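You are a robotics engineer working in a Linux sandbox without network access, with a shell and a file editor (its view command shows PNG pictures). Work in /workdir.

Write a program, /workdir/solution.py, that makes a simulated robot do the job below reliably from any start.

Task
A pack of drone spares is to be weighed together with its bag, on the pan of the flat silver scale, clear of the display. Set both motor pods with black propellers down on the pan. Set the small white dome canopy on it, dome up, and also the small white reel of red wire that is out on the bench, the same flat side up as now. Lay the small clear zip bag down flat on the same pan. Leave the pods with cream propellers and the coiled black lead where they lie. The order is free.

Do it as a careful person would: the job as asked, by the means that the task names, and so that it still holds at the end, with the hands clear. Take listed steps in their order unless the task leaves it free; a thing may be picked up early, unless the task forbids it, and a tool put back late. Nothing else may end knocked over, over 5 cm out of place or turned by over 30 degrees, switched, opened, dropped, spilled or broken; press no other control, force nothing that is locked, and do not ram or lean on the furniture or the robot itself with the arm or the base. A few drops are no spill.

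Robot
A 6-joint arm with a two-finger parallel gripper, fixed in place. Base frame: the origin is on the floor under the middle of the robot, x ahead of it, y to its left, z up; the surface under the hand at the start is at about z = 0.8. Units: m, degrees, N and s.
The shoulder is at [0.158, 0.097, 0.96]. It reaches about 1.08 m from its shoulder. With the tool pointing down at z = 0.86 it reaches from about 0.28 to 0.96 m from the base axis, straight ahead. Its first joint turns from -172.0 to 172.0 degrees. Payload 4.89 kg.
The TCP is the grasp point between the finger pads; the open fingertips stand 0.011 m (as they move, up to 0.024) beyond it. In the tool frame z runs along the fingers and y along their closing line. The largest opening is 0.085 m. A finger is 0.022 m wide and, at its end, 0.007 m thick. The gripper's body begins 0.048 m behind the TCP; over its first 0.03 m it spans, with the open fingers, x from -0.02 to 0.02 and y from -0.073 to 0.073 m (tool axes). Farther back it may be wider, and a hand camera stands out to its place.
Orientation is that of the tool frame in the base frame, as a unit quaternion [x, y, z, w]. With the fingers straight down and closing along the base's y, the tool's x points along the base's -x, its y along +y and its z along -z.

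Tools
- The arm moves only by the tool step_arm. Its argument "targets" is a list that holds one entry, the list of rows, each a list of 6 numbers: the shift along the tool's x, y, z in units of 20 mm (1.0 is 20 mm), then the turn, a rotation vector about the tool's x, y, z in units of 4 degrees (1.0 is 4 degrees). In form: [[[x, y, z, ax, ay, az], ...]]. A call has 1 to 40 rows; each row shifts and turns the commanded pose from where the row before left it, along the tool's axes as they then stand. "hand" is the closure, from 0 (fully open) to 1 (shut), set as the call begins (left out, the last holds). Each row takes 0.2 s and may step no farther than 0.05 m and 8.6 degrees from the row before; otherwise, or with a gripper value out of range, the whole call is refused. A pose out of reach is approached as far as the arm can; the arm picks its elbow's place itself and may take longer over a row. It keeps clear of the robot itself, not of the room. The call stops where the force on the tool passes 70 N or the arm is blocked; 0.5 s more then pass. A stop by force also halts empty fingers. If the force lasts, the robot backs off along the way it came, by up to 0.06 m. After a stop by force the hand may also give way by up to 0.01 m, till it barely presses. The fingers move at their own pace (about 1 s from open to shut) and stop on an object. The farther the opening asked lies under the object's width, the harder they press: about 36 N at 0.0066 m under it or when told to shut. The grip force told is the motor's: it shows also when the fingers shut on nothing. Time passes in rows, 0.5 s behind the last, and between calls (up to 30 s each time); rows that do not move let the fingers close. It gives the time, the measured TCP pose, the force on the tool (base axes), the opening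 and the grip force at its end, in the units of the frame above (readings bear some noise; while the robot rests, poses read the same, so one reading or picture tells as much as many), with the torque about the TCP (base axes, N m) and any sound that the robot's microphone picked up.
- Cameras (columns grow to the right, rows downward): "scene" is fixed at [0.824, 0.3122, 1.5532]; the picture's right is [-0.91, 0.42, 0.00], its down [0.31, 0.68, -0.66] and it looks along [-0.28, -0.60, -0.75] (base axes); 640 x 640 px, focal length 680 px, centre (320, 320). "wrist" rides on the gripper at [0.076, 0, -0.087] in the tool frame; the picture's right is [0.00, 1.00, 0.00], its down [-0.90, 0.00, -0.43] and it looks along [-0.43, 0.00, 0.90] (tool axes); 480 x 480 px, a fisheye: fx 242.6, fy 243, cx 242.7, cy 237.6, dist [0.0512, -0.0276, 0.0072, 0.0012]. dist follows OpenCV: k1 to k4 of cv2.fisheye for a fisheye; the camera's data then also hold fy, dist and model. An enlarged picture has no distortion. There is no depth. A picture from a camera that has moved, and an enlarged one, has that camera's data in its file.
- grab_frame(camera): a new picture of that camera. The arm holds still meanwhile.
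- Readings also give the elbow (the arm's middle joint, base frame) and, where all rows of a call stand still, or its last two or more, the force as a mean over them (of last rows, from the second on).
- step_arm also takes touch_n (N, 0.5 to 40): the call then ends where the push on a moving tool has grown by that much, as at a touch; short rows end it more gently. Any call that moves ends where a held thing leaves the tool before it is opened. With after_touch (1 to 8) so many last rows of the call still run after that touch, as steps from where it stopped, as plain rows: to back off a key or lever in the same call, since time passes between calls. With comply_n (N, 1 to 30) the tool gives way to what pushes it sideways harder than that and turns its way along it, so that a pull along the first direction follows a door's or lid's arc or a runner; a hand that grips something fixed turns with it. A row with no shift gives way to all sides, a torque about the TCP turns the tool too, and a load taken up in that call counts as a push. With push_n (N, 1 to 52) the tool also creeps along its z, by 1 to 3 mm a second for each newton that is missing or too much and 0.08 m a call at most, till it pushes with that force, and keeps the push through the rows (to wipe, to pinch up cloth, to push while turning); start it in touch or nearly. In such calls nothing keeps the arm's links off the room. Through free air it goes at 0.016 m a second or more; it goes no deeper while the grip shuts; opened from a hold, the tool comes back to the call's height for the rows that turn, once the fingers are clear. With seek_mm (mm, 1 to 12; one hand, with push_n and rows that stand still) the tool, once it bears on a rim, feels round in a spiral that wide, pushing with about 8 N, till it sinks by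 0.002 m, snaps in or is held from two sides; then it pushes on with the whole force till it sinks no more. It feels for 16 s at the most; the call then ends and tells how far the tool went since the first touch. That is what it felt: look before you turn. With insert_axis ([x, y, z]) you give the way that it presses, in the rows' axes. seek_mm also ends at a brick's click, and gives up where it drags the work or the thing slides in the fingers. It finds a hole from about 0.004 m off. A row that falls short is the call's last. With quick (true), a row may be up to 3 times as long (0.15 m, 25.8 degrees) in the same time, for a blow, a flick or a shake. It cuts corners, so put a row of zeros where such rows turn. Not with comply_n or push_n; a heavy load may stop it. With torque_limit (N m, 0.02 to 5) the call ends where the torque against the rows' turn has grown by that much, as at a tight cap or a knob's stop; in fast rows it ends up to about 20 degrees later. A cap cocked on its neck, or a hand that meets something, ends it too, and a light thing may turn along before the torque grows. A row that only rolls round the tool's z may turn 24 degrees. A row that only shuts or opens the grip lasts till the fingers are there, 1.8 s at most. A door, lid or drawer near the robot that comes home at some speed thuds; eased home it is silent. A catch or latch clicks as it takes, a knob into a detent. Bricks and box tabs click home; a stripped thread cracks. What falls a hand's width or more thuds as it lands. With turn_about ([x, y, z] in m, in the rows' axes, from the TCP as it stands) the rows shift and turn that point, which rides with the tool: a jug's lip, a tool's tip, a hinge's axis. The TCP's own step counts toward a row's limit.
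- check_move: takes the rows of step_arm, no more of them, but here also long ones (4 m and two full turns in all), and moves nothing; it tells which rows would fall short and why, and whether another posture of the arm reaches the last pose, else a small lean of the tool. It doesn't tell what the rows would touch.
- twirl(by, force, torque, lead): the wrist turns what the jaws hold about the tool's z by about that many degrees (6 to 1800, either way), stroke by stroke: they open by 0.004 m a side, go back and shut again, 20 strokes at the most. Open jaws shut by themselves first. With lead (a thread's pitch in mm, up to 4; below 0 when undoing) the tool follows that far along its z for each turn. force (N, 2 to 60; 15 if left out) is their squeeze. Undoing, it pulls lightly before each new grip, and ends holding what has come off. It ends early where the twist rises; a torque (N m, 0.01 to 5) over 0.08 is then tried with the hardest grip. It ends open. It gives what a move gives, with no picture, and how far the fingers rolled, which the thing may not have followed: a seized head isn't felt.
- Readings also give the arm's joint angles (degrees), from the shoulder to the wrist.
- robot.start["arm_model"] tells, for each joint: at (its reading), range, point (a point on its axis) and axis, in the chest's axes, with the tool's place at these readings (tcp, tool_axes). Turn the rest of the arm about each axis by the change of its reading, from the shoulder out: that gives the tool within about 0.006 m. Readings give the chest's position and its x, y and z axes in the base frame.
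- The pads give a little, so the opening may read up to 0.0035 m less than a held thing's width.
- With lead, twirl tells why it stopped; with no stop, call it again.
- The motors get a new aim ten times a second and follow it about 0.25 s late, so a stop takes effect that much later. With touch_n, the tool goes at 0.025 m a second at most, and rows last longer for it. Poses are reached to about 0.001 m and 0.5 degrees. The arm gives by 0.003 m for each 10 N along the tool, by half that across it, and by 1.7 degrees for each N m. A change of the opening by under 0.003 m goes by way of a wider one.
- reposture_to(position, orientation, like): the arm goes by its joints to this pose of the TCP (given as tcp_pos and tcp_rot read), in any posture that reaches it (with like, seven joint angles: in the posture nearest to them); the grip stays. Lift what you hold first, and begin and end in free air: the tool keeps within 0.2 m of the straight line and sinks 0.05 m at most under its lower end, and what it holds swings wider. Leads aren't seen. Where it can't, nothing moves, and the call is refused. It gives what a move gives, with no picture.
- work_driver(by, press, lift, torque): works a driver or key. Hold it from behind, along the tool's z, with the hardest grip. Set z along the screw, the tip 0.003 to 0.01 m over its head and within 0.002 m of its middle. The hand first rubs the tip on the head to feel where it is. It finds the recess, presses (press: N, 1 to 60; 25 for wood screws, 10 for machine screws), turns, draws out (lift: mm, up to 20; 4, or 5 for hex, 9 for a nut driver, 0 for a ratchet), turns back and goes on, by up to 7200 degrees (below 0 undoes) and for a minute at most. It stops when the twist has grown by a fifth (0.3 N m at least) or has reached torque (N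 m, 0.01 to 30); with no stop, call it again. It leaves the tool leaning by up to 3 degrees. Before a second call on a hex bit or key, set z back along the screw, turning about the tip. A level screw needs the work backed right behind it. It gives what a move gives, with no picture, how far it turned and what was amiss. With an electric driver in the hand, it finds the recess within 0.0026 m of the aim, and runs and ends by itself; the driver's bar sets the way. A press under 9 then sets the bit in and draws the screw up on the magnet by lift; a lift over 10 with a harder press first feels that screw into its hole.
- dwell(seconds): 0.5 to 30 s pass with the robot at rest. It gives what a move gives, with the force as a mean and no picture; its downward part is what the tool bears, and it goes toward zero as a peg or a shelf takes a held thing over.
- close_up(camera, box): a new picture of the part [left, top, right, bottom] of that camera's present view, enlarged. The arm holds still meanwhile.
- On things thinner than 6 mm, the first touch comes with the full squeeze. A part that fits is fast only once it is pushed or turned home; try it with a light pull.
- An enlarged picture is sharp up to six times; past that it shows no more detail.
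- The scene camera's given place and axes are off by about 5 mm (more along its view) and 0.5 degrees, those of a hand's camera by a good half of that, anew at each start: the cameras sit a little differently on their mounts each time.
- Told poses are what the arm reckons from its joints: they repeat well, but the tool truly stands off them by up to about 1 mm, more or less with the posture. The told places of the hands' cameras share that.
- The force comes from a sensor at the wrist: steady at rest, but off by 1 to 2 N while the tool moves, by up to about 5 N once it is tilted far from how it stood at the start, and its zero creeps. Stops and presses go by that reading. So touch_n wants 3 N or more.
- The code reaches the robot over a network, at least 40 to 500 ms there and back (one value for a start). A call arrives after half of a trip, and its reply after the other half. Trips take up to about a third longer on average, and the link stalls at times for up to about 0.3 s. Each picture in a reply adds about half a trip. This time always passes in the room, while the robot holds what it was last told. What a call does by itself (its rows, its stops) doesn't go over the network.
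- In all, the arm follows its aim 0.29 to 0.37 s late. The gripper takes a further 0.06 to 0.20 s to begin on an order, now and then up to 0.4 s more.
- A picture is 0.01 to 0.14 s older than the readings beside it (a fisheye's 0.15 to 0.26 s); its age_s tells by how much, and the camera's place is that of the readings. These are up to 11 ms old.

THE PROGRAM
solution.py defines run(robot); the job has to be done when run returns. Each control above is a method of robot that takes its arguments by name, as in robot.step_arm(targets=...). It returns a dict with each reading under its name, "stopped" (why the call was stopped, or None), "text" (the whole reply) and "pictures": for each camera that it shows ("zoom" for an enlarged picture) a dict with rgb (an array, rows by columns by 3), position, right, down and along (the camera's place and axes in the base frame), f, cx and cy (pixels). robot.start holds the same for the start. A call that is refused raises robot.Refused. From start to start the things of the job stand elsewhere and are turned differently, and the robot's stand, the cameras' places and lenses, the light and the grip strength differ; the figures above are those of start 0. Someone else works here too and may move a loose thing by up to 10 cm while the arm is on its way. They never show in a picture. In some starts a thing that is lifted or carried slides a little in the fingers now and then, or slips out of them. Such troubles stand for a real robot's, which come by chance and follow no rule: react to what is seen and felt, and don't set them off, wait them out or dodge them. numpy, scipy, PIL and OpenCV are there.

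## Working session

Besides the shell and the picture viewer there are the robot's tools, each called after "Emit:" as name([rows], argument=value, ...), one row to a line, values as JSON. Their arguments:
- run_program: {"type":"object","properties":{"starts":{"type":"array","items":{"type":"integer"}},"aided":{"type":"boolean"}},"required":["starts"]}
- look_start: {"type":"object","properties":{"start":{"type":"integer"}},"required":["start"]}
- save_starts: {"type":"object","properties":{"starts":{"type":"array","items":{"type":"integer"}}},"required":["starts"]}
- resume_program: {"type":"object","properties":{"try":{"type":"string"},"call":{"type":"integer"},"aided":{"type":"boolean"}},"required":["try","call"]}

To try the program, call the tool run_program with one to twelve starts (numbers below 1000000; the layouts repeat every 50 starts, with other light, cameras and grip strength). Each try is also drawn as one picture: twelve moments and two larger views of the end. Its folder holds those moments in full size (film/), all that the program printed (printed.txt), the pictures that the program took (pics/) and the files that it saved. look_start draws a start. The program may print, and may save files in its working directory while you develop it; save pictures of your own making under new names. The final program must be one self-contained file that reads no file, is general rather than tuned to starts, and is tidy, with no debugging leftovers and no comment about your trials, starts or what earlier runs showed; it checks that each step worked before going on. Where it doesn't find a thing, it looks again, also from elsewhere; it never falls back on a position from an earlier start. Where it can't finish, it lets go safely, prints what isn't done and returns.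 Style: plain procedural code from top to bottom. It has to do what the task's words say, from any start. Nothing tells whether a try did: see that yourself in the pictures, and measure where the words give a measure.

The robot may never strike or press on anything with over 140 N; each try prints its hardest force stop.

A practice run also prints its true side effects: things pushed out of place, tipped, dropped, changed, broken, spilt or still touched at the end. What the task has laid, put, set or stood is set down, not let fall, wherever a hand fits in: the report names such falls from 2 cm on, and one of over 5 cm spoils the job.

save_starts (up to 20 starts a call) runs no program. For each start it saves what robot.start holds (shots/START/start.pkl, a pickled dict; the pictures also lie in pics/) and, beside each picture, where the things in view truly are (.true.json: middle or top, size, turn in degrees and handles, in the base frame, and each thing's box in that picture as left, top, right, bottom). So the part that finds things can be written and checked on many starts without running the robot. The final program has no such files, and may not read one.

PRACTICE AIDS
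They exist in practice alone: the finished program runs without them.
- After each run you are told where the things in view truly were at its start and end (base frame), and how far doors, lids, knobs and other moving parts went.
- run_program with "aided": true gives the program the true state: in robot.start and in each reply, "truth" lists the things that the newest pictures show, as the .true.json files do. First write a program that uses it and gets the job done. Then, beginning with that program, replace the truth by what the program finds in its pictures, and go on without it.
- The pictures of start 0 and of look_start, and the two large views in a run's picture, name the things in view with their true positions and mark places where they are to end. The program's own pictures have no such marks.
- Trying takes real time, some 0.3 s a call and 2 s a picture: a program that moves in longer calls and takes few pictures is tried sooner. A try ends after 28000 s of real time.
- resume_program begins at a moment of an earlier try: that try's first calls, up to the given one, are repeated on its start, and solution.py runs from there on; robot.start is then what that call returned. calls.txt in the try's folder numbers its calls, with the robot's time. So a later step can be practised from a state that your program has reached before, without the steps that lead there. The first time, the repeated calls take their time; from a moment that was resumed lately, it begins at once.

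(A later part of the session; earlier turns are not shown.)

View /workdir/v/a.png

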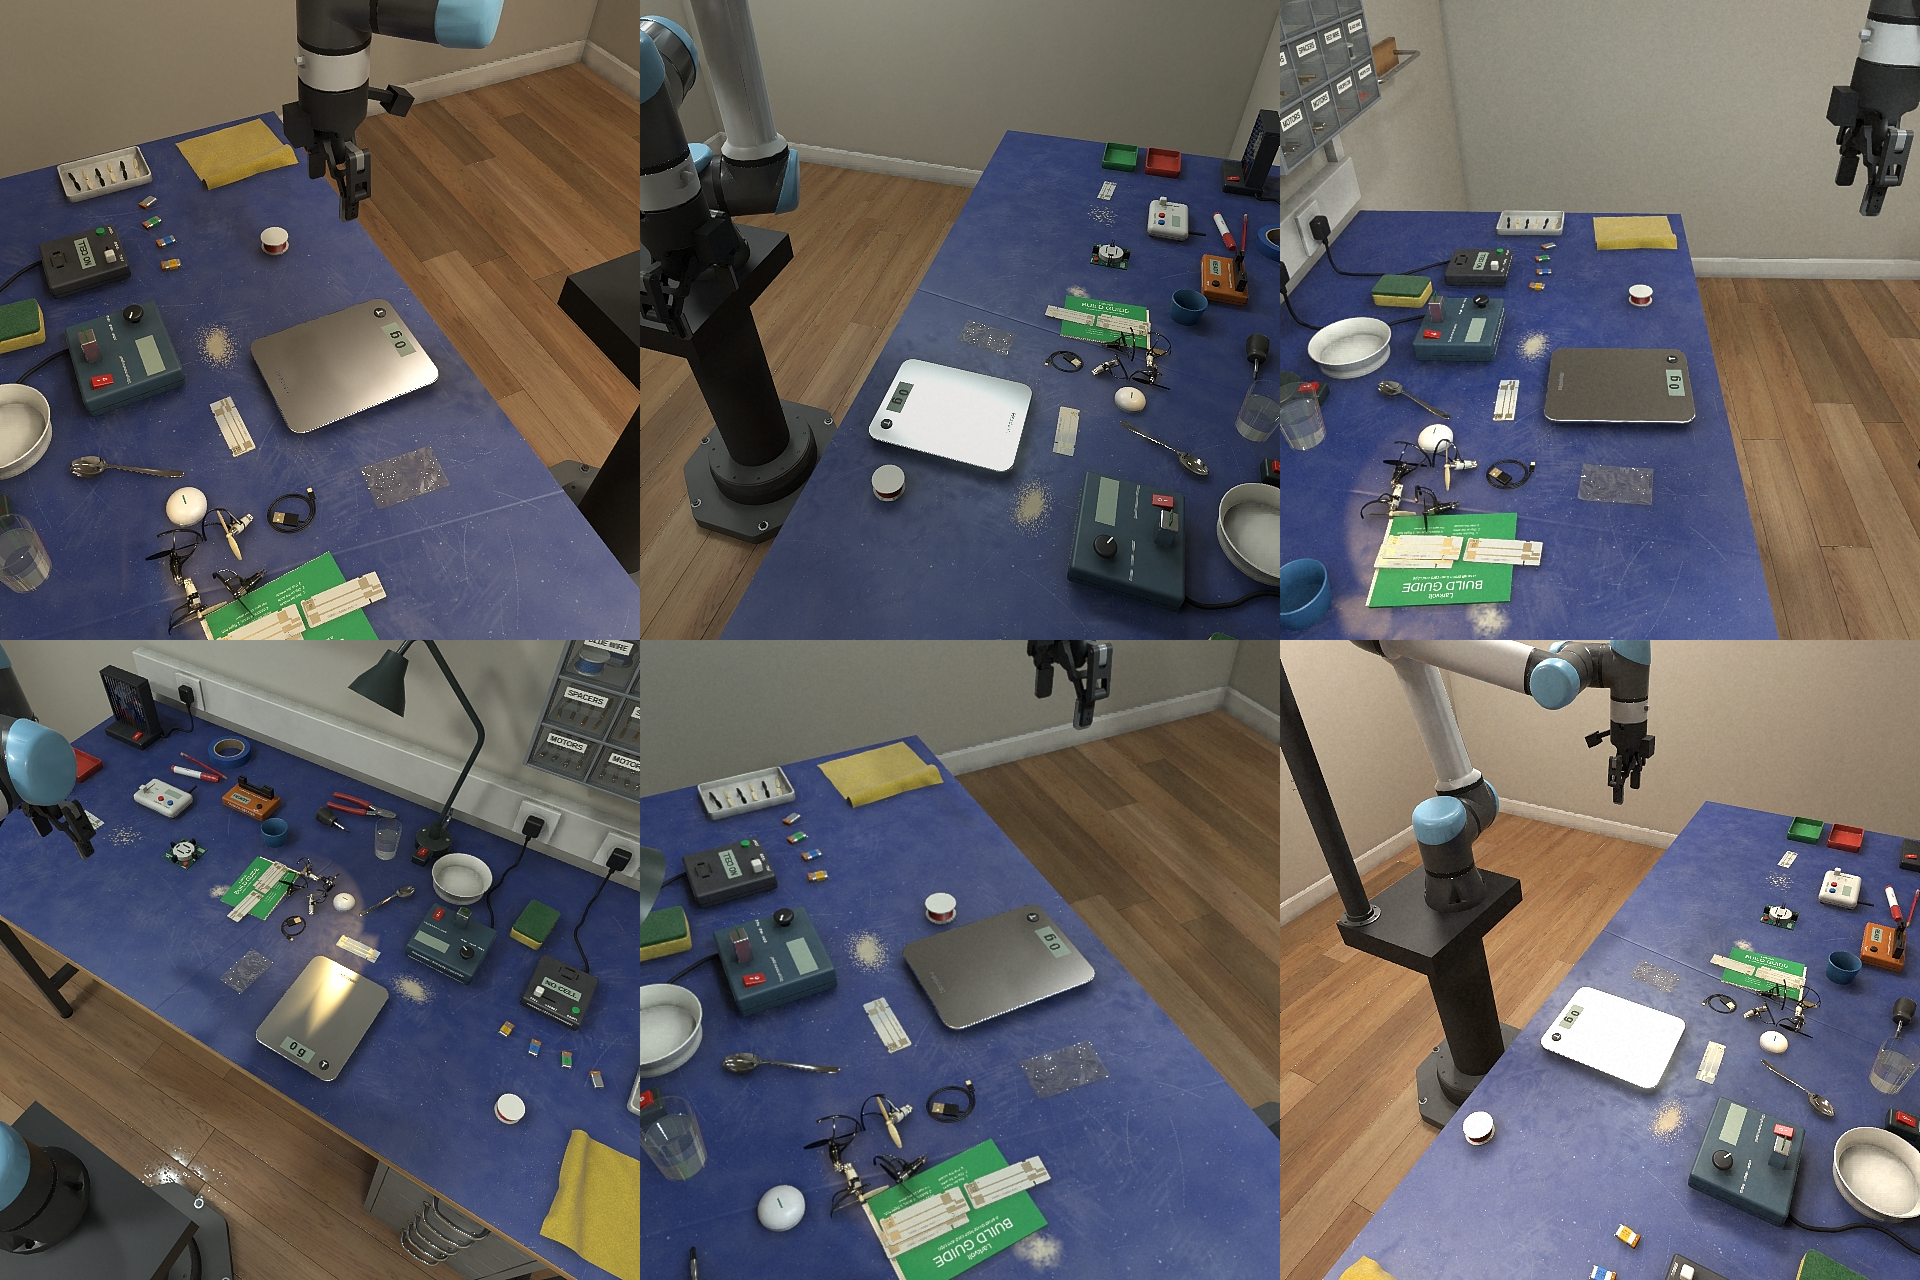

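View /workdir/v/b.png

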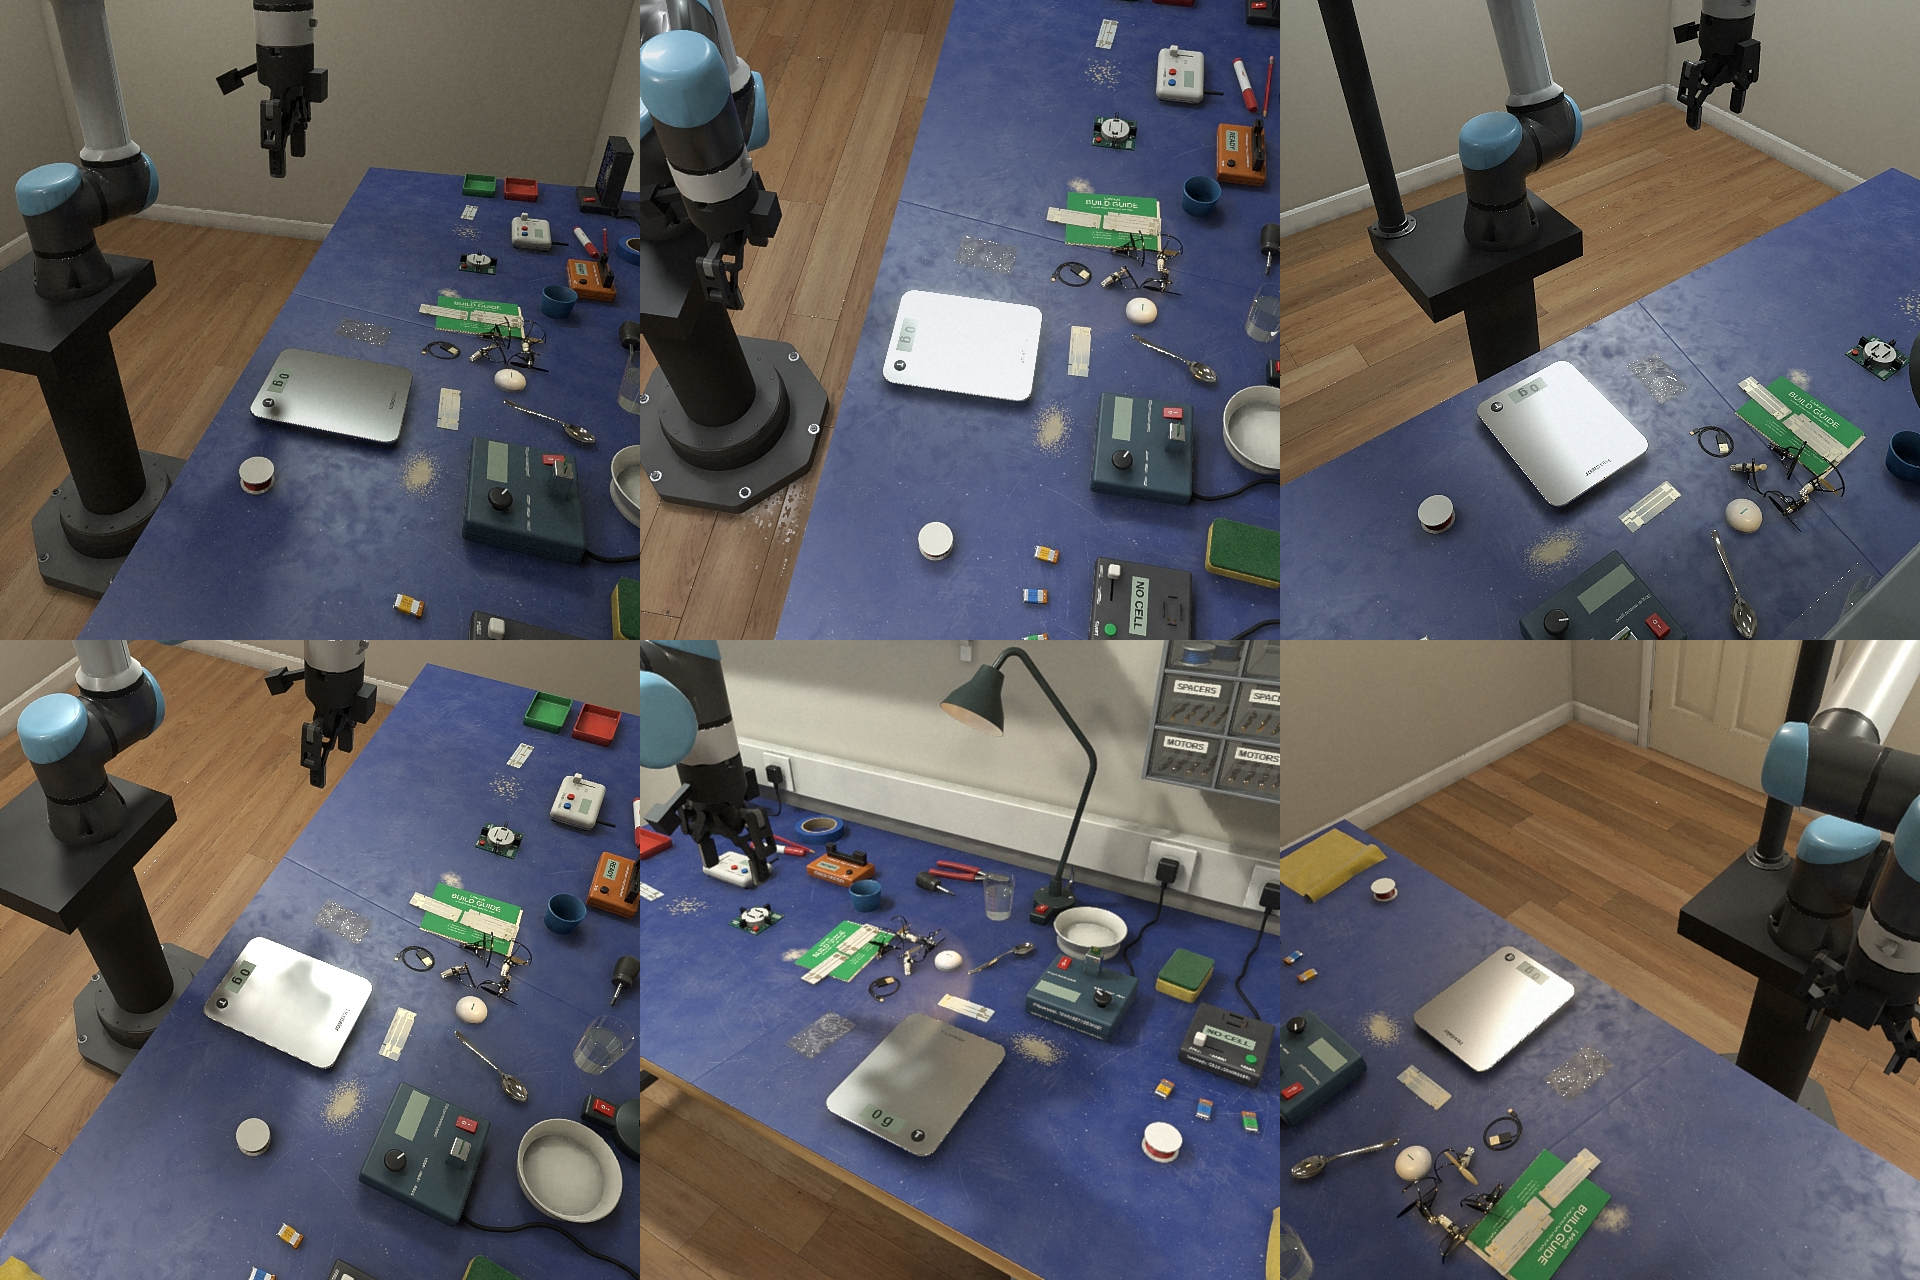

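```bash
cd /workdir; cat > tab.py <<'E'
import json,pickle,sys,numpy as np
for s in range(50):
    try: st=pickle.load(open(f'shots/{s}/start.pkl','rb'))
    except: continue
    T={}
    L=json.load(open(f'shots/{s}/pics/000_scene.true.json'))['things']
    print('==',s,st['tcp_pos'],st['tcp_rot'],st['chest position'],np.round(st['pictures']['scene']['position'],2),st['pictures']['scene']['f'],st['pictures']['wrist']['f'])
    for t in L:
        n=t['name']
        if any(k in n for k in ['pod','canopy','reel','zip','scale pan','lead']):
            print('    ',n[:22].ljust(22),t.get('centre',t.get('top')),t.get('size'),t.get('yaw'),t.get('tilt'),t.get('foot_top_z'), t.get('corners','') if 'zip' in n else '')
E
python3 tab.py | head -170
```

```text
== 0 [0.5365, -0.2886, 1.036] [0.0, 1.0, 0.0, 0.0] [-0.0, 0.0001, 0.96] [0.82 0.31 1.55] 680.1 242.6
     black anticlockwise mo [0.842, -0.026, 0.818] [0.041, 0.058, 0.046] 178.0 95 [0.78, 0.855] 
     bench scale pan        [0.578, -0.2, 0.818] [0.146, 0.14] -90.0 None None 
     black anticlockwise mo [0.789, 0.016, 0.821] [0.043, 0.042, 0.046] 87.0 91 [0.797, 0.844] 
     drone canopy           [0.818, -0.089, 0.809] [0.047, 0.045, 0.018] -90.0 0 [0.8, 0.819] 
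     wire reel              [0.551, -0.471, 0.811] [0.044, 0.044, 0.022] 58.0 0 [0.8, 0.822] 
     zip bag                [0.567, -0.016, 0.804] None None None None [[0.615, 0.008, 0.805], [0.522, 0.017, 0.805], [0.516, -0.041, 0.806], [0.61, -0.05, 0.804]]
     charging lead          [0.707, -0.03, 0.801] None None None None 
== 1 [0.3859, -0.3664, 1.053] [0.0, 1.0, 0.0, 0.0] [0.0001, -0.0, 0.96] [ 0.83 -0.78  1.49] 567.8 242.6
     black anticlockwise mo [0.942, -0.076, 0.818] [0.041, 0.058, 0.046] 178.0 95 [0.78, 0.855] 
     bench scale pan        [0.678, -0.25, 0.818] [0.146, 0.14] -90.0 None None 
     black anticlockwise mo [0.889, -0.034, 0.821] [0.043, 0.042, 0.046] 87.0 91 [0.797, 0.844] 
     drone canopy           [0.918, -0.139, 0.809] [0.047, 0.045, 0.018] -90.0 0 [0.8, 0.819] 
     wire reel              [0.612, -0.392, 0.811] [0.044, 0.044, 0.022] -9.0 0 [0.8, 0.822] 
     zip bag                [0.667, -0.066, 0.804] None None None None [[0.715, -0.042, 0.805], [0.622, -0.033, 0.805], [0.616, -0.091, 0.806], [0.71, -0.1, 0.804]]
== 2 [0.3239, -0.3034, 1.1313] [0.0, 1.0, -0.001, -0.001] [0.0, -0.0, 0.9598] [0.63 0.39 1.42] 582.0 242.6
     black anticlockwise mo [0.892, -0.126, 0.818] [0.041, 0.058, 0.046] 178.0 95 [0.78, 0.855] 
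     bench scale pan        [0.628, -0.3, 0.818] [0.146, 0.14] -90.0 None None 
     black anticlockwise mo [0.839, -0.084, 0.821] [0.043, 0.042, 0.046] 87.0 91 [0.797, 0.844] 
     drone canopy           [0.868, -0.189, 0.809] [0.047, 0.045, 0.018] -90.0 0 [0.8, 0.819] 
     wire reel              [0.566, -0.557, 0.811] [0.044, 0.044, 0.022] 162.0 0 [0.8, 0.822] 
     zip bag                [0.616, -0.116, 0.804] None None None None [[0.665, -0.092, 0.805], [0.572, -0.083, 0.805], [0.566, -0.141, 0.806], [0.66, -0.15, 0.804]]
== 3 [0.4633, 0.2081, 1.1176] [0.0, 1.0, 0.0, 0.0] [-0.0001, 0.0001, 0.9599] [ 0.15 -0.46  1.69] 539.6 242.6
     black anticlockwise mo [0.842, -0.026, 0.818] [0.041, 0.058, 0.046] 178.0 95 [0.78, 0.855] 
     bench scale pan        [0.578, -0.2, 0.818] [0.146, 0.14] -90.0 None None 
     black anticlockwise mo [0.789, 0.016, 0.821] [0.043, 0.042, 0.046] 87.0 91 [0.797, 0.844] 
     drone canopy           [0.818, -0.089, 0.809] [0.047, 0.045, 0.018] -90.0 0 [0.8, 0.819] 
     wire reel              [0.577, -0.555, 0.811] [0.044, 0.044, 0.022] -29.0 0 [0.8, 0.822] 
     zip bag                [0.567, -0.016, 0.804] None None None None [[0.615, 0.008, 0.805], [0.522, 0.017, 0.805], [0.516, -0.041, 0.806], [0.61, -0.05, 0.804]]
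== 4 [0.5224, -0.3635, 1.1029] [0.0, 1.0, 0.0, 0.0] [0.0001, 0.0002, 0.9602] [1.01 0.35 1.52] 734.5 242.6
     black anticlockwise mo [0.942, -0.076, 0.818] [0.041, 0.058, 0.046] 178.0 95 [0.78, 0.855] 
     bench scale pan        [0.678, -0.25, 0.818] [0.146, 0.14] -90.0 None None 
     black anticlockwise mo [0.889, -0.034, 0.821] [0.043, 0.042, 0.046] 87.0 91 [0.797, 0.844] 
     drone canopy           [1.02, -0.04, 0.809] [0.047, 0.045, 0.018] 95.0 0 [0.8, 0.819] 
     wire reel              [0.681, -0.388, 0.811] [0.044, 0.044, 0.022] -163.0 0 [0.8, 0.822] 
     zip bag                [0.666, -0.067, 0.804] None None None None [[0.715, -0.042, 0.805], [0.622, -0.033, 0.805], [0.616, -0.091, 0.806], [0.71, -0.1, 0.804]]
== 5 [0.421, 0.2132, 1.0494] [0.0, 1.0, 0.0, 0.0] [0.0001, 0.0, 0.9599] [ 0.87 -0.81  1.52] 515.0 242.6
     black anticlockwise mo [0.892, -0.076, 0.818] [0.041, 0.058, 0.046] 178.0 95 [0.78, 0.855] 
     bench scale pan        [0.628, -0.25, 0.818] [0.146, 0.14] -90.0 None None 
     black anticlockwise mo [0.839, -0.034, 0.821] [0.043, 0.042, 0.046] 87.0 91 [0.797, 0.844] 
     drone canopy           [0.868, -0.139, 0.809] [0.047, 0.045, 0.018] -90.0 0 [0.8, 0.819] 
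     wire reel              [0.505, -0.507, 0.811] [0.044, 0.044, 0.022] 0.0 0 [0.8, 0.822] 
     zip bag                [0.617, -0.066, 0.804] None None None None [[0.665, -0.042, 0.805], [0.572, -0.033, 0.805], [0.566, -0.091, 0.806], [0.66, -0.1, 0.804]]
== 6 [0.5554, -0.0768, 1.1243] [0.0, 1.0, -0.001, 0.0] [0.0, -0.0, 0.9599] [ 0.82 -0.85  1.4 ] 570.9 242.6
     black anticlockwise mo [0.942, -0.026, 0.818] [0.041, 0.058, 0.046] 178.0 95 [0.78, 0.855] 
     bench scale pan        [0.678, -0.2, 0.818] [0.146, 0.14] -90.0 None None 
     black anticlockwise mo [0.889, 0.016, 0.821] [0.043, 0.042, 0.046] 87.0 91 [0.797, 0.844] 
     drone canopy           [0.918, -0.089, 0.809] [0.047, 0.045, 0.018] -90.0 0 [0.8, 0.819] 
     wire reel              [0.604, -0.381, 0.811] [0.044, 0.044, 0.022] -24.0 0 [0.8, 0.822] 
     zip bag                [0.667, -0.016, 0.804] None None None None [[0.715, 0.008, 0.805], [0.622, 0.017, 0.805], [0.616, -0.041, 0.806], [0.71, -0.05, 0.804]]
     charging lead          [0.807, -0.03, 0.801] None None None None 
     white clockwise motor  [0.878, -0.048, 0.816] [0.041, 0.059, 0.046] -63.0 64 [0.776, 0.856] 
== 7 [0.3816, -0.3405, 1.126] [0.0, 1.0, 0.0, -0.001] [0.0, -0.0, 0.9597] [ 0.73 -0.91  1.92] 879.2 242.6
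     black anticlockwise mo [0.892, -0.026, 0.818] [0.041, 0.058, 0.046] 178.0 95 [0.78, 0.855] 
     bench scale pan        [0.628, -0.2, 0.818] [0.146, 0.14] -90.0 None None 
     black anticlockwise mo [0.839, 0.016, 0.821] [0.043, 0.042, 0.046] 87.0 91 [0.797, 0.844] 
     drone canopy           [0.868, -0.089, 0.809] [0.047, 0.045, 0.018] -90.0 0 [0.8, 0.819] 
     wire reel              [0.624, -0.505, 0.811] [0.044, 0.044, 0.022] -1.0 0 [0.8, 0.822] 
     zip bag                [0.617, -0.016, 0.804] None None None None [[0.665, 0.008, 0.805], [0.572, 0.017, 0.805], [0.566, -0.041, 0.806], [0.66, -0.05, 0.804]]
== 8 [0.4086, 0.2162, 1.1194] [0.002, 1.0, 0.001, 0.002] [-0.0001, -0.0, 0.96] [ 1.07 -0.51  1.57] 651.1 242.6
     black anticlockwise mo [0.842, -0.026, 0.818] [0.041, 0.058, 0.046] 178.0 95 [0.78, 0.855] 
     bench scale pan        [0.578, -0.2, 0.818] [0.146, 0.14] -90.0 None None 
     black anticlockwise mo [0.789, 0.016, 0.821] [0.043, 0.042, 0.046] 87.0 91 [0.797, 0.844] 
     drone canopy           [0.818, -0.089, 0.809] [0.047, 0.045, 0.018] -90.0 0 [0.8, 0.819] 
     wire reel              [0.576, -0.407, 0.811] [0.044, 0.044, 0.022] 97.0 0 [0.8, 0.822] 
     zip bag                [0.567, -0.016, 0.804] None None None None [[0.615, 0.008, 0.805], [0.522, 0.017, 0.805], [0.516, -0.041, 0.806], [0.61, -0.05, 0.804]]
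== 9 [0.5581, 0.0482, 1.0653] [0.0, 1.0, -0.001, 0.0] [0.0, 0.0, 0.96] [ 0.87 -0.61  1.6 ] 595.3 242.6
     black anticlockwise mo [0.892, -0.026, 0.818] [0.041, 0.058, 0.046] 178.0 95 [0.78, 0.855] 
     bench scale pan        [0.628, -0.2, 0.818] [0.146, 0.14] -90.0 None None 
     black anticlockwise mo [0.839, 0.016, 0.821] [0.043, 0.042, 0.046] 87.0 91 [0.797, 0.844] 
     drone canopy           [0.868, -0.089, 0.809] [0.047, 0.045, 0.018] -90.0 0 [0.8, 0.819] 
     wire reel              [0.668, -0.411, 0.811] [0.044, 0.044, 0.022] -163.0 0 [0.8, 0.822] 
     zip bag                [0.617, -0.016, 0.804] None None None None [[0.665, 0.008, 0.805], [0.572, 0.017, 0.805], [0.566, -0.041, 0.806], [0.66, -0.05, 0.804]]
     charging lead          [0.757, -0.03, 0.801] None None None None 
     white clockwise motor  [0.828, -0.048, 0.816] [0.041, 0.059, 0.046] -63.0 64 [0.776, 0.856] 
== 10 [0.56, -0.0198, 1.065] [0.0, 1.0, 0.0, 0.0] [0.0001, -0.0, 0.9598] [ 0.07 -0.66  1.48] 642.5 242.6
     black anticlockwise mo [0.842, -0.126, 0.818] [0.041, 0.058, 0.046] 178.0 95 [0.78, 0.855] 
     bench scale pan        [0.578, -0.3, 0.818] [0.146, 0.14] -90.0 None None 
     black anticlockwise mo [0.789, -0.084, 0.821] [0.043, 0.042, 0.046] 87.0 91 [0.797, 0.844] 
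     drone canopy           [0.818, -0.189, 0.809] [0.047, 0.045, 0.018] -90.0 0 [0.8, 0.819] 
     wire reel              [0.624, -0.619, 0.811] [0.044, 0.044, 0.022] -15.0 0 [0.8, 0.822] 
     zip bag                [0.567, -0.116, 0.804] None None None None [[0.615, -0.092, 0.805], [0.522, -0.083, 0.805], [0.516, -0.141, 0.806], [0.61, -0.15, 0.804]]
     charging lead          [0.707, -0.13, 0.801] None None None None 
     white clockwise motor  [0.778, -0.148, 0.816] [0.041, 0.059, 0.046] -63.0 64 [0.776, 0.856] 
== 11 [0.4574, 0.198, 1.0437] [0.0, 1.0, 0.0, 0.0] [-0.0001, -0.0001, 0.9601] [0.98 0.26 1.63] 652.0 242.6
     black anticlockwise mo [0.842, -0.126, 0.818] [0.041, 0.058, 0.046] 178.0 95 [0.78, 0.855] 
     bench scale pan        [0.578, -0.3, 0.818] [0.146, 0.14] -90.0 None None 
     black anticlockwise mo [0.789, -0.084, 0.821] [0.043, 0.042, 0.046] 87.0 91 [0.797, 0.844] 
     drone canopy           [0.818, -0.189, 0.809] [0.047, 0.045, 0.018] -90.0 0 [0.8, 0.819] 
     wire reel              [0.499, -0.673, 0.811] [0.044, 0.044, 0.022] -136.0 0 [0.8, 0.822] 
     zip bag                [0.567, -0.116, 0.804] None None None None [[0.615, -0.092, 0.805], [0.522, -0.083, 0.805], [0.516, -0.141, 0.806], [0.61, -0.15, 0.804]]
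== 12 [0.3497, -0.4652, 1.0563] [0.0, 1.0, 0.0, 0.0] [0.0001, -0.0001, 0.9601] [0.45 0.38 1.44] 605.2 242.6
     black anticlockwise mo [0.842, -0.126, 0.818] [0.041, 0.058, 0.046] 178.0 95 [0.78, 0.855] 
     bench scale pan        [0.578, -0.3, 0.818] [0.146, 0.14] -90.0 None None 
     black anticlockwise mo [0.789, -0.084, 0.821] [0.043, 0.042, 0.046] 87.0 91 [0.797, 0.844] 
     drone canopy           [0.818, -0.189, 0.809] [0.047, 0.045, 0.018] -90.0 0 [0.8, 0.819] 
     wire reel              [0.517, -0.502, 0.811] [0.044, 0.044, 0.022] -1.0 0 [0.8, 0.822] 
     zip bag                [0.567, -0.116, 0.804] None None None None [[0.615, -0.092, 0.805], [0.522, -0.083, 0.805], [0.516, -0.141, 0.806], [0.61, -0.15, 0.804]]
== 13 [0.5902, 0.0611, 1.0966] [0.001, 1.0, 0.0, 0.001] [-0.0001, 0.0001, 0.96] [ 0.91 -0.75  1.63] 524.9 242.6
     black anticlockwise mo [0.892, -0.076, 0.818] [0.041, 0.058, 0.046] 178.0 95 [0.78, 0.855] 
     bench scale pan        [0.628, -0.25, 0.818] [0.146, 0.14] -90.0 None None 
     black anticlockwise mo [0.839, -0.034, 0.821] [0.043, 0.042, 0.046] 87.0 91 [0.797, 0.844] 
     drone canopy           [0.965, -0.107, 0.809] [0.047, 0.045, 0.018] -94.0 0 [0.8, 0.819] 
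     wire reel              [0.582, -0.546, 0.811] [0.044, 0.044, 0.022] -152.0 0 [0.8, 0.822] 
     zip bag                [0.616, -0.066, 0.804] None None None None [[0.665, -0.042, 0.805], [0.572, -0.033, 0.805], [0.566, -0.091, 0.806], [0.66, -0.1, 0.804]]
     charging lead          [0.757, -0.08, 0.801] None None None None 
     white clockwise motor  [0.828, -0.098, 0.816] [0.041, 0.059, 0.046] -63.0 64 [0.776, 0.856] 
== 14 [0.5486, 0.1132, 1.0431] [0.0, 1.0, 0.0, 0.0] [-0.0, -0.0001, 0.9599] [0.99 0.32 1.48] 726.0 242.6
     black anticlockwise mo [0.892, -0.076, 0.818] [0.041, 0.058, 0.046] 178.0 95 [0.78, 0.855] 
     bench scale pan        [0.628, -0.25, 0.818] [0.146, 0.14] -90.0 None None 
     black anticlockwise mo [0.839, -0.034, 0.821] [0.043, 0.042, 0.046] 87.0 91 [0.797, 0.844] 
     drone canopy           [0.868, -0.139, 0.809] [0.047, 0.045, 0.018] -90.0 0 [0.8, 0.819] 
     wire reel              [0.685, -0.43, 0.811] [0.044, 0.044, 0.022] -134.0 0 [0.8, 0.822] 
     zip bag                [0.616, -0.066, 0.804] None None None None [[0.665, -0.042, 0.805], [0.572, -0.033, 0.805], [0.566, -0.091, 0.806], [0.66, -0.1, 0.804]]
     charging lead          [0.757, -0.08, 0.801] None None None None 
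== 15 [0.5355, 0.2299, 1.0399] [0.0, 1.0, 0.0, 0.0] [0.0, -0.0001, 0.9601] [0.71 0.33 1.7 ] 771.1 242.6
     black anticlockwise mo [0.892, -0.076, 0.818] [0.041, 0.058, 0.046] 178.0 95 [0.78, 0.855] 
     bench scale pan        [0.628, -0.25, 0.818] [0.146, 0.14] -90.0 None None 
     black anticlockwise mo [0.839, -0.034, 0.821] [0.043, 0.042, 0.046] 87.0 91 [0.797, 0.844] 
     drone canopy           [0.868, -0.139, 0.809] [0.047, 0.045, 0.018] -90.0 0 [0.8, 0.819] 
     wire reel              [0.669, -0.562, 0.811] [0.044, 0.044, 0.022] -8.0 0 [0.8, 0.822] 
     zip bag                [0.616, -0.066, 0.804] None None None None [[0.665, -0.042, 0.805], [0.572, -0.033, 0.805], [0.566, -0.091, 0.806], [0.66, -0.1, 0.804]]
== 16 [0.3688, -0.2283, 1.0763] [0.0, 1.0, 0.0, 0.0] [-0.0, 0.0001, 0.9599] [ 0.48 -0.76  1.57] 633.5 242.6
     black anticlockwise mo [0.942, -0.076, 0.818] [0.041, 0.058, 0.046] 178.0 95 [0.78, 0.855] 
     bench scale pan        [0.678, -0.25, 0.818] [0.146, 0.14] -90.0 None None 
     black anticlockwise mo [0.889, -0.034, 0.821] [0.043, 0.042, 0.046] 87.0 91 [0.797, 0.844] 
     drone canopy           [0.918, -0.139, 0.809] [0.047, 0.045, 0.018] -90.0 0 [0.8, 0.819] 
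     wire reel              [0.547, -0.42, 0.811] [0.044, 0.044, 0.022] 37.0 0 [0.8, 0.822] 
     zip bag                [0.666, -0.067, 0.804] None None None None [[0.715, -0.042, 0.805], [0.622, -0.033, 0.805], [0.616, -0.091, 0.806], [0.71, -0.1, 0.804]]
== 17 [0.5275, 0.0639, 1.0731] [0.0, 1.0, 0.0, 0.0] [0.0, -0.0, 0.96] [ 0.43 -0.94  1.39] 673.6 242.6
     black anticlockwise mo [0.892, -0.076, 0.818] [0.041, 0.058, 0.046] 178.0 95 [0.78, 0.855] 
     bench scale pan        [0.628, -0.25, 0.818] [0.146, 0.14] -90.0 None None 
     black anticlockwise mo [0.839, -0.034, 0.821] [0.043, 0.042, 0.046] 87.0 91 [0.797, 0.844] 
     drone canopy           [0.868, -0.139, 0.809] [0.047, 0.045, 0.018] -90.0 0 [0.8, 0.819] 
     wire reel              [0.658, -0.581, 0.811] [0.044, 0.044, 0.022] 172.0 0 [0.8, 0.822] 
     zip bag                [0.616, -0.066, 0.804] None None None None [[0.665, -0.042, 0.805], [0.572, -0.033, 0.805], [0.566, -0.091, 0.806], [0.66, -0.1, 0.804]]
     charging lead          [0.757, -0.08, 0.801] None None None None 
     white clockwise motor  [0.828, -0.098, 0.816] [0.041, 0.059, 0.046] -63.0 64 [0.776, 0.856] 
== 18 [0.4047, -0.4075, 1.1209] [0.0, 1.0, 0.0, 0.0] [0.0, 0.0001, 0.9601] [0.47 0.27 1.58] 596.6 242.6
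     black anticlockwise mo [0.842, -0.076, 0.818] [0.041, 0.058, 0.046] 178.0 95 [0.78, 0.855] 
     bench scale pan        [0.578, -0.25, 0.818] [0.146, 0.14] -90.0 None None 
     black anticlockwise mo [0.789, -0.034, 0.821] [0.043, 0.042, 0.046] 87.0 91 [0.797, 0.844] 
     drone canopy           [0.918, -0.122, 0.809] [0.047, 0.045, 0.018] 86.0 0 [0.8, 0.819] 
     wire reel              [0.585, -0.476, 0.811] [0.044, 0.044, 0.022] -32.0 0 [0.8, 0.822] 
     zip bag                [0.567, -0.066, 0.804] None None None None [[0.615, -0.042, 0.805], [0.522, -0.033, 0.805], [0.516, -0.091, 0.806], [0.61, -0.1, 0.804]]
== 19 [0.5067, 0.2323, 1.1064] [0.0, 1.0, -0.001, 0.0] [0.0, -0.0001, 0.9598] [0.94 0.31 1.66] 606.4 242.6
     black anticlockwise mo [0.892, -0.126, 0.818] [0.041, 0.058, 0.046] 178.0 95 [0.78, 0.855] 
     bench scale pan        [0.628, -0.3, 0.818] [0.146, 0.14] -90.0 None None 
     black anticlockwise mo [0.839, -0.084, 0.821] [0.043, 0.042, 0.046] 87.0 91 [0.797, 0.844] 
     drone canopy           [0.868, -0.189, 0.809] [0.047, 0.045, 0.018] -90.0 0 [0.8, 0.819] 
     wire reel              [0.491, -0.639, 0.811] [0.044, 0.044, 0.022] 151.0 0 [0.8, 0.822] 
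     zip bag                [0.617, -0.116, 0.804] None None None None [[0.665, -0.092, 0.805], [0.572, -0.083, 0.805], [0.566, -0.141, 0.806], [0.66, -0.15, 0.804]]
== 20 [0.4793, -0.186, 1.0735] [0.0, 1.0, 0.0, 0.0] [-0.0, 0.0001, 0.9599] [ 0.83 -0.84  1.54] 544.2 242.6
     black anticlockwise mo [0.892, -0.076, 0.818] [0.041, 0.058, 0.046] 178.0 95 [0.78, 0.855] 
     bench scale pan        [0.628, -0.25, 0.818] [0.146, 0.14] -90.0 None None 
     black anticlockwise mo [0.839, -0.034, 0.821] [0.043, 0.042, 0.046] 87.0 91 [0.797, 0.844] 
     drone canopy           [0.868, -0.139, 0.809] [0.047, 0.045, 0.018] -90.0 0 [0.8, 0.819] 
     wire reel              [0.577, -0.557, 0.811] [0.044, 0.044, 0.022] 161.0 0 [0.8, 0.822] 
     zip bag                [0.616, -0.066, 0.804] None None None None [[0.665, -0.042, 0.805], [0.572, -0.033, 0.805], [0.566, -0.091, 0.806], [0.66, -0.1, 0.804]]
     charging lead          [0.757, -0.08, 0.801] None None None None 
     white clockwise motor  [0.828, -0.098, 0.816] [0.041, 0.059, 0.046] -63.0 64 [0.776, 0.856] 
== 21 [0.5415, 0.1194, 1.0466] [0.001, 1.0, 0.0, -0.001] [-0.0001, -0.0002, 0.96] [ 0.52 -0.68  1.54] 700.5 242.6
     black anticlockwise mo [0.892, -0.076, 0.818] [0.041, 0.058, 0.046] 178.0 95 [0.78, 0.855] 
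     bench scale pan        [0.628, -0.25, 0.818] [0.146, 0.14] -90.0 None None 
     black anticlockwise mo [0.839, -0.034, 0.821] [0.043, 0.042, 0.046] 87.0 91 [0.797, 0.844] 
     drone canopy           [0.868, -0.139, 0.809] [0.047, 0.045, 0.018] -90.0 0 [0.8, 0.819] 
     wire reel              [0.638, -0.409, 0.811] [0.044, 0.044, 0.022] -139.0 0 [0.8, 0.822] 
     zip bag                [0.616, -0.066, 0.804] None None None None [[0.665, -0.042, 0.805], [0.572, -0.033, 0.805], [0.566, -0.091, 0.806], [0.66, -0.1, 0.804]]
     charging lead          [0.757, -0.08, 0.801] None None None None 
== 22 [0.638, 0.0666, 1.0482] [0.0, 1.0, 0.0, 0.0] [-0.0001, 0.0, 0.96] [ 0.   -0.55  1.48] 731.8 242.6
```

```bash
cd /workdir; cat > tab2.py <<'E'
import json,pickle,sys,numpy as np
for s in range(50):
    try: st=pickle.load(open(f'shots/{s}/start.pkl','rb'))
    except: continue
    L=json.load(open(f'shots/{s}/pics/000_scene.true.json'))['things']
    pan=[t for t in L if t['name']=='bench scale pan'][0]
    o=np.array(pan['top'])[:2]
    out=[]
    for t in L:
        n=t['name']
        if any(k in n for k in ['black anti','canopy','reel','zip']):
            out.append('%s %s %s'%(n[:5],np.round(np.array(t['centre'][:2])-o,3),t.get('yaw','')))
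    print(s,o,pan['yaw'],' | '.join(out))
E
python3 tab2.py
```

```text
0 [ 0.578 -0.2  ] -90.0 black [0.264 0.174] 178.0 | black [0.211 0.216] 87.0 | drone [0.24  0.111] -90.0 | wire  [-0.027 -0.271] 58.0 | zip b [-0.011  0.184] 
1 [ 0.678 -0.25 ] -90.0 black [0.264 0.174] 178.0 | black [0.211 0.216] 87.0 | drone [0.24  0.111] -90.0 | wire  [-0.066 -0.142] -9.0 | zip b [-0.011  0.184] 
2 [ 0.628 -0.3  ] -90.0 black [0.264 0.174] 178.0 | black [0.211 0.216] 87.0 | drone [0.24  0.111] -90.0 | wire  [-0.062 -0.257] 162.0 | zip b [-0.012  0.184] 
3 [ 0.578 -0.2  ] -90.0 black [0.264 0.174] 178.0 | black [0.211 0.216] 87.0 | drone [0.24  0.111] -90.0 | wire  [-0.001 -0.355] -29.0 | zip b [-0.011  0.184] 
4 [ 0.678 -0.25 ] -90.0 black [0.264 0.174] 178.0 | black [0.211 0.216] 87.0 | drone [0.342 0.21 ] 95.0 | wire  [ 0.003 -0.138] -163.0 | zip b [-0.012  0.183] 
5 [ 0.628 -0.25 ] -90.0 black [0.264 0.174] 178.0 | black [0.211 0.216] 87.0 | drone [0.24  0.111] -90.0 | wire  [-0.123 -0.257] 0.0 | zip b [-0.011  0.184] 
6 [ 0.678 -0.2  ] -90.0 black [0.264 0.174] 178.0 | black [0.211 0.216] 87.0 | drone [0.24  0.111] -90.0 | wire  [-0.074 -0.181] -24.0 | zip b [-0.011  0.184] 
7 [ 0.628 -0.2  ] -90.0 black [0.264 0.174] 178.0 | black [0.211 0.216] 87.0 | drone [0.24  0.111] -90.0 | wire  [-0.004 -0.305] -1.0 | zip b [-0.011  0.184] 
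8 [ 0.578 -0.2  ] -90.0 black [0.264 0.174] 178.0 | black [0.211 0.216] 87.0 | drone [0.24  0.111] -90.0 | wire  [-0.002 -0.207] 97.0 | zip b [-0.011  0.184] 
9 [ 0.628 -0.2  ] -90.0 black [0.264 0.174] 178.0 | black [0.211 0.216] 87.0 | drone [0.24  0.111] -90.0 | wire  [ 0.04  -0.211] -163.0 | zip b [-0.011  0.184] 
10 [ 0.578 -0.3  ] -90.0 black [0.264 0.174] 178.0 | black [0.211 0.216] 87.0 | drone [0.24  0.111] -90.0 | wire  [ 0.046 -0.319] -15.0 | zip b [-0.011  0.184] 
11 [ 0.578 -0.3  ] -90.0 black [0.264 0.174] 178.0 | black [0.211 0.216] 87.0 | drone [0.24  0.111] -90.0 | wire  [-0.079 -0.373] -136.0 | zip b [-0.011  0.184] 
12 [ 0.578 -0.3  ] -90.0 black [0.264 0.174] 178.0 | black [0.211 0.216] 87.0 | drone [0.24  0.111] -90.0 | wire  [-0.061 -0.202] -1.0 | zip b [-0.011  0.184] 
13 [ 0.628 -0.25 ] -90.0 black [0.264 0.174] 178.0 | black [0.211 0.216] 87.0 | drone [0.337 0.143] -94.0 | wire  [-0.046 -0.296] -152.0 | zip b [-0.012  0.184] 
14 [ 0.628 -0.25 ] -90.0 black [0.264 0.174] 178.0 | black [0.211 0.216] 87.0 | drone [0.24  0.111] -90.0 | wire  [ 0.057 -0.18 ] -134.0 | zip b [-0.012  0.184] 
15 [ 0.628 -0.25 ] -90.0 black [0.264 0.174] 178.0 | black [0.211 0.216] 87.0 | drone [0.24  0.111] -90.0 | wire  [ 0.041 -0.312] -8.0 | zip b [-0.012  0.184] 
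16 [ 0.678 -0.25 ] -90.0 black [0.264 0.174] 178.0 | black [0.211 0.216] 87.0 | drone [0.24  0.111] -90.0 | wire  [-0.131 -0.17 ] 37.0 | zip b [-0.012  0.183] 
17 [ 0.628 -0.25 ] -90.0 black [0.264 0.174] 178.0 | black [0.211 0.216] 87.0 | drone [0.24  0.111] -90.0 | wire  [ 0.03  -0.331] 172.0 | zip b [-0.012  0.184] 
18 [ 0.578 -0.25 ] -90.0 black [0.264 0.174] 178.0 | black [0.211 0.216] 87.0 | drone [0.34  0.128] 86.0 | wire  [ 0.007 -0.226] -32.0 | zip b [-0.011  0.184] 
19 [ 0.628 -0.3  ] -90.0 black [0.264 0.174] 178.0 | black [0.211 0.216] 87.0 | drone [0.24  0.111] -90.0 | wire  [-0.137 -0.339] 151.0 | zip b [-0.011  0.184] 
20 [ 0.628 -0.25 ] -90.0 black [0.264 0.174] 178.0 | black [0.211 0.216] 87.0 | drone [0.24  0.111] -90.0 | wire  [-0.051 -0.307] 161.0 | zip b [-0.012  0.184] 
21 [ 0.628 -0.25 ] -90.0 black [0.264 0.174] 178.0 | black [0.211 0.216] 87.0 | drone [0.24  0.111] -90.0 | wire  [ 0.01  -0.159] -139.0 | zip b [-0.012  0.184] 
22 [ 0.578 -0.2  ] -90.0 black [0.264 0.174] 178.0 | black [0.211 0.216] 87.0 | drone [0.24  0.111] -90.0 | wire  [-0.119 -0.205] -157.0 | zip b [-0.011  0.184] 
23 [ 0.628 -0.2  ] -90.0 black [0.264 0.174] 178.0 | black [0.211 0.216] 87.0 | drone [0.24  0.111] -90.0 | wire  [-0.119 -0.338] -158.0 | zip b [-0.011  0.184] 
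24 [ 0.578 -0.25 ] -90.0 black [0.264 0.174] 178.0 | black [0.211 0.216] 87.0 | drone [0.24  0.111] -90.0 | wire  [-0.106 -0.377] -52.0 | zip b [-0.012  0.184] 
25 [ 0.628 -0.25 ] -90.0 black [0.264 0.174] 178.0 | black [0.211 0.216] 87.0 | drone [0.24  0.111] -90.0 | wire  [-0.111 -0.292] -50.0 | zip b [-0.011  0.184] 
26 [ 0.628 -0.25 ] -90.0 black [0.264 0.174] 178.0 | black [0.211 0.216] 87.0 | drone [0.24  0.111] -90.0 | wire  [-0.147 -0.222] -34.0 | zip b [-0.011  0.184] 
27 [ 0.578 -0.25 ] -90.0 black [0.264 0.174] 178.0 | black [0.211 0.216] 87.0 | drone [0.24  0.111] -90.0 | wire  [-0.143 -0.171] 119.0 | zip b [-0.012  0.184] 
28 [ 0.628 -0.3  ] -90.0 black [0.264 0.174] 178.0 | black [0.211 0.216] 87.0 | drone [0.24  0.111] -90.0 | wire  [ 0.053 -0.289] -87.0 | zip b [-0.012  0.184] 
29 [ 0.678 -0.2  ] -90.0 black [0.264 0.174] 178.0 | black [0.211 0.216] 87.0 | drone [0.24  0.111] -90.0 | wire  [-0.091 -0.185] -132.0 | zip b [-0.011  0.183] 
30 [ 0.678 -0.3  ] -90.0 black [0.264 0.174] 178.0 | black [0.211 0.216] 87.0 | drone [0.066 0.142] -162.0 | wire  [-0.032 -0.333] 11.0 | zip b [-0.012  0.183] 
31 [ 0.628 -0.3  ] -90.0 black [0.264 0.174] 178.0 | black [0.211 0.216] 87.0 | drone [0.24  0.111] -90.0 | wire  [ 0.058 -0.322] 39.0 | zip b [-0.011  0.184] 
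32 [ 0.628 -0.25 ] -90.0 black [0.264 0.174] 178.0 | black [0.211 0.216] 87.0 | drone [0.24  0.111] -90.0 | wire  [ 0.004 -0.232] -12.0 | zip b [-0.011  0.184] 
33 [ 0.678 -0.25 ] -90.0 black [0.264 0.174] 178.0 | black [0.211 0.216] 87.0 | drone [0.24  0.111] -90.0 | wire  [-0.053 -0.34 ] 137.0 | zip b [-0.011  0.184] 
34 [ 0.628 -0.3  ] -90.0 black [0.264 0.174] 178.0 | black [0.211 0.216] 87.0 | drone [0.24  0.111] -90.0 | wire  [-0.031 -0.192] -42.0 | zip b [-0.012  0.184] 
35 [ 0.678 -0.3  ] -90.0 black [0.264 0.174] 178.0 | black [0.211 0.216] 87.0 | drone [0.24  0.111] -90.0 | wire  [-0.101 -0.304] 97.0 | zip b [-0.011  0.184] 
36 [ 0.678 -0.3  ] -90.0 black [0.264 0.174] 178.0 | black [0.211 0.216] 87.0 | drone [0.24  0.111] -90.0 | wire  [-0.155 -0.14 ] 168.0 | zip b [-0.012  0.183] 
37 [ 0.678 -0.2  ] -90.0 black [0.264 0.174] 178.0 | black [0.211 0.216] 87.0 | drone [0.24  0.111] -90.0 | wire  [-0.02  -0.236] -40.0 | zip b [-0.011  0.184] 
38 [ 0.628 -0.25 ] -90.0 black [0.264 0.174] 178.0 | black [0.211 0.216] 87.0 | drone [0.24  0.111] -90.0 | wire  [-0.015 -0.314] -145.0 | zip b [-0.012  0.184] 
39 [ 0.628 -0.25 ] -90.0 black [0.264 0.174] 178.0 | black [0.211 0.216] 87.0 | drone [0.24  0.111] -90.0 | wire  [ 0.046 -0.325] -156.0 | zip b [-0.012  0.184] 
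```

```bash
cd /workdir; cat > lib.py <<'E'
import numpy as np, cv2, pickle
from scipy.spatial.transform import Rotation as Rot
def pose(r): return np.array(r['tcp_pos'],float), Rot.from_quat(r['tcp_rot']).as_matrix()
def rows_to(p0,R0,p1,R1,step=0.04,turn=8.0):
    rv=Rot.from_matrix(R0.T@R1).as_rotvec()
    n=max(1,int(np.ceil(max(np.linalg.norm(p1-p0)/step,np.degrees(np.linalg.norm(rv))/turn))))
    rows=[];R=R0
    for k in range(n):
        rows.append(list(map(float,R.T@(p1-p0)/n/0.02))+list(map(float,np.degrees(rv)/n/4)))
        R=R@Rot.from_rotvec(rv/n).as_matrix()
    return rows
def down(yaw=0,lean=0,lean_dir=0):
    R=Rot.from_euler('z',yaw,degrees=True).as_matrix()@np.diag([-1.,1,-1])
    a=np.radians(lean_dir)
    return Rot.from_rotvec(np.radians(lean)*np.array([np.sin(a),-np.cos(a),0])).as_matrix()@R
def project(c,P):
    d=np.atleast_2d(P)-c['position']
    x,y,z=d@c['right'],d@c['down'],d@c['along']
    if c.get('model')=='fisheye':
        r=np.hypot(x,y)+1e-12;t=np.arctan2(r,z);k=c['dist']
        td=t*(1+k[0]*t**2+k[1]*t**4+k[2]*t**6+k[3]*t**8)
        return np.stack([c['cx']+c['f']*td*x/r,c['cy']+c['fy']*td*y/r],-1)
    return np.stack([c['cx']+c['f']*x/z,c['cy']+c.get('fy',c['f'])*y/z],-1)
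E
cat > ex1.py <<'E'
def run(robot):
    S={'r':robot.start}; shots=[]
    def go(p,R,**k):
        p0,R0=pose(S['r']); rows=rows_to(p0,R0,np.array(p,float),R)+[[0]*6]*2
        while rows:
            S['r']=robot.step_arm(targets=[rows[:40]],**k); rows=rows[40:]
        p1,R1=pose(S['r']); print('go',np.round(p,4),p1,np.degrees(Rot.from_matrix(R1.T@R).magnitude()),S['r']['stopped'],list(S['r'].get('pictures',{})),S['r']['time_s'])
    def zoom(P,half,cam='wrist'):
        c=S['r']['pictures'].get(cam) or robot.grab_frame(camera=cam)['pictures'][cam]
        u=project(c,np.array(P))[0]
        r=robot.close_up(camera=cam,box=[int(u[0]-half),int(u[1]-half),int(u[0]+half),int(u[1]+half)])
        z=r['pictures']['zoom']; print({k:(v if k!='rgb' else v.shape) for k,v in z.items()}); print(r['text'])
        shots.append(r)
    P=[0.81,-0.01,0.81]
    go([0.70,-0.01,1.0],down()); print(S['r']['text']); shots.append(S['r'])
    zoom(P,70)
    go([0.78,-0.01,0.92],down()); shots.append(S['r'])
    zoom(P,100)
    zoom([0.842,-0.026,0.818],50)
    zoom([0.789,0.016,0.818],50)
    zoom([0.818,-0.089,0.81],50)
    go([0.81,-0.03,0.92],down(90)); shots.append(S['r'])
    zoom(P,100)
    zoom([0.842,-0.026,0.818],50)
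    zoom([0.789,0.016,0.818],50)
    go([0.81,-0.01,0.92],down(0))
    go([0.81,0.01,0.92],down(-90)); shots.append(S['r'])
    zoom(P,100)
    zoom([0.842,-0.026,0.818],50)
    zoom([0.789,0.016,0.818],50)
    go([0.6,-0.016,0.92],down(0)); shots.append(S['r'])
    zoom([0.567,-0.016,0.804],100)
    go([0.6,-0.2,1.0],down(0)); shots.append(S['r'])
    zoom([0.56,-0.2,0.818],130)
    go([0.56,-0.47,0.92],down(0)); shots.append(S['r'])
    zoom([0.551,-0.471,0.818],50)
    zoom(P,70,'scene')
    pickle.dump(shots,open('shots.pkl','wb'))
E
cat lib.py ex1.py > solution.py
```

```text
(no output)
```

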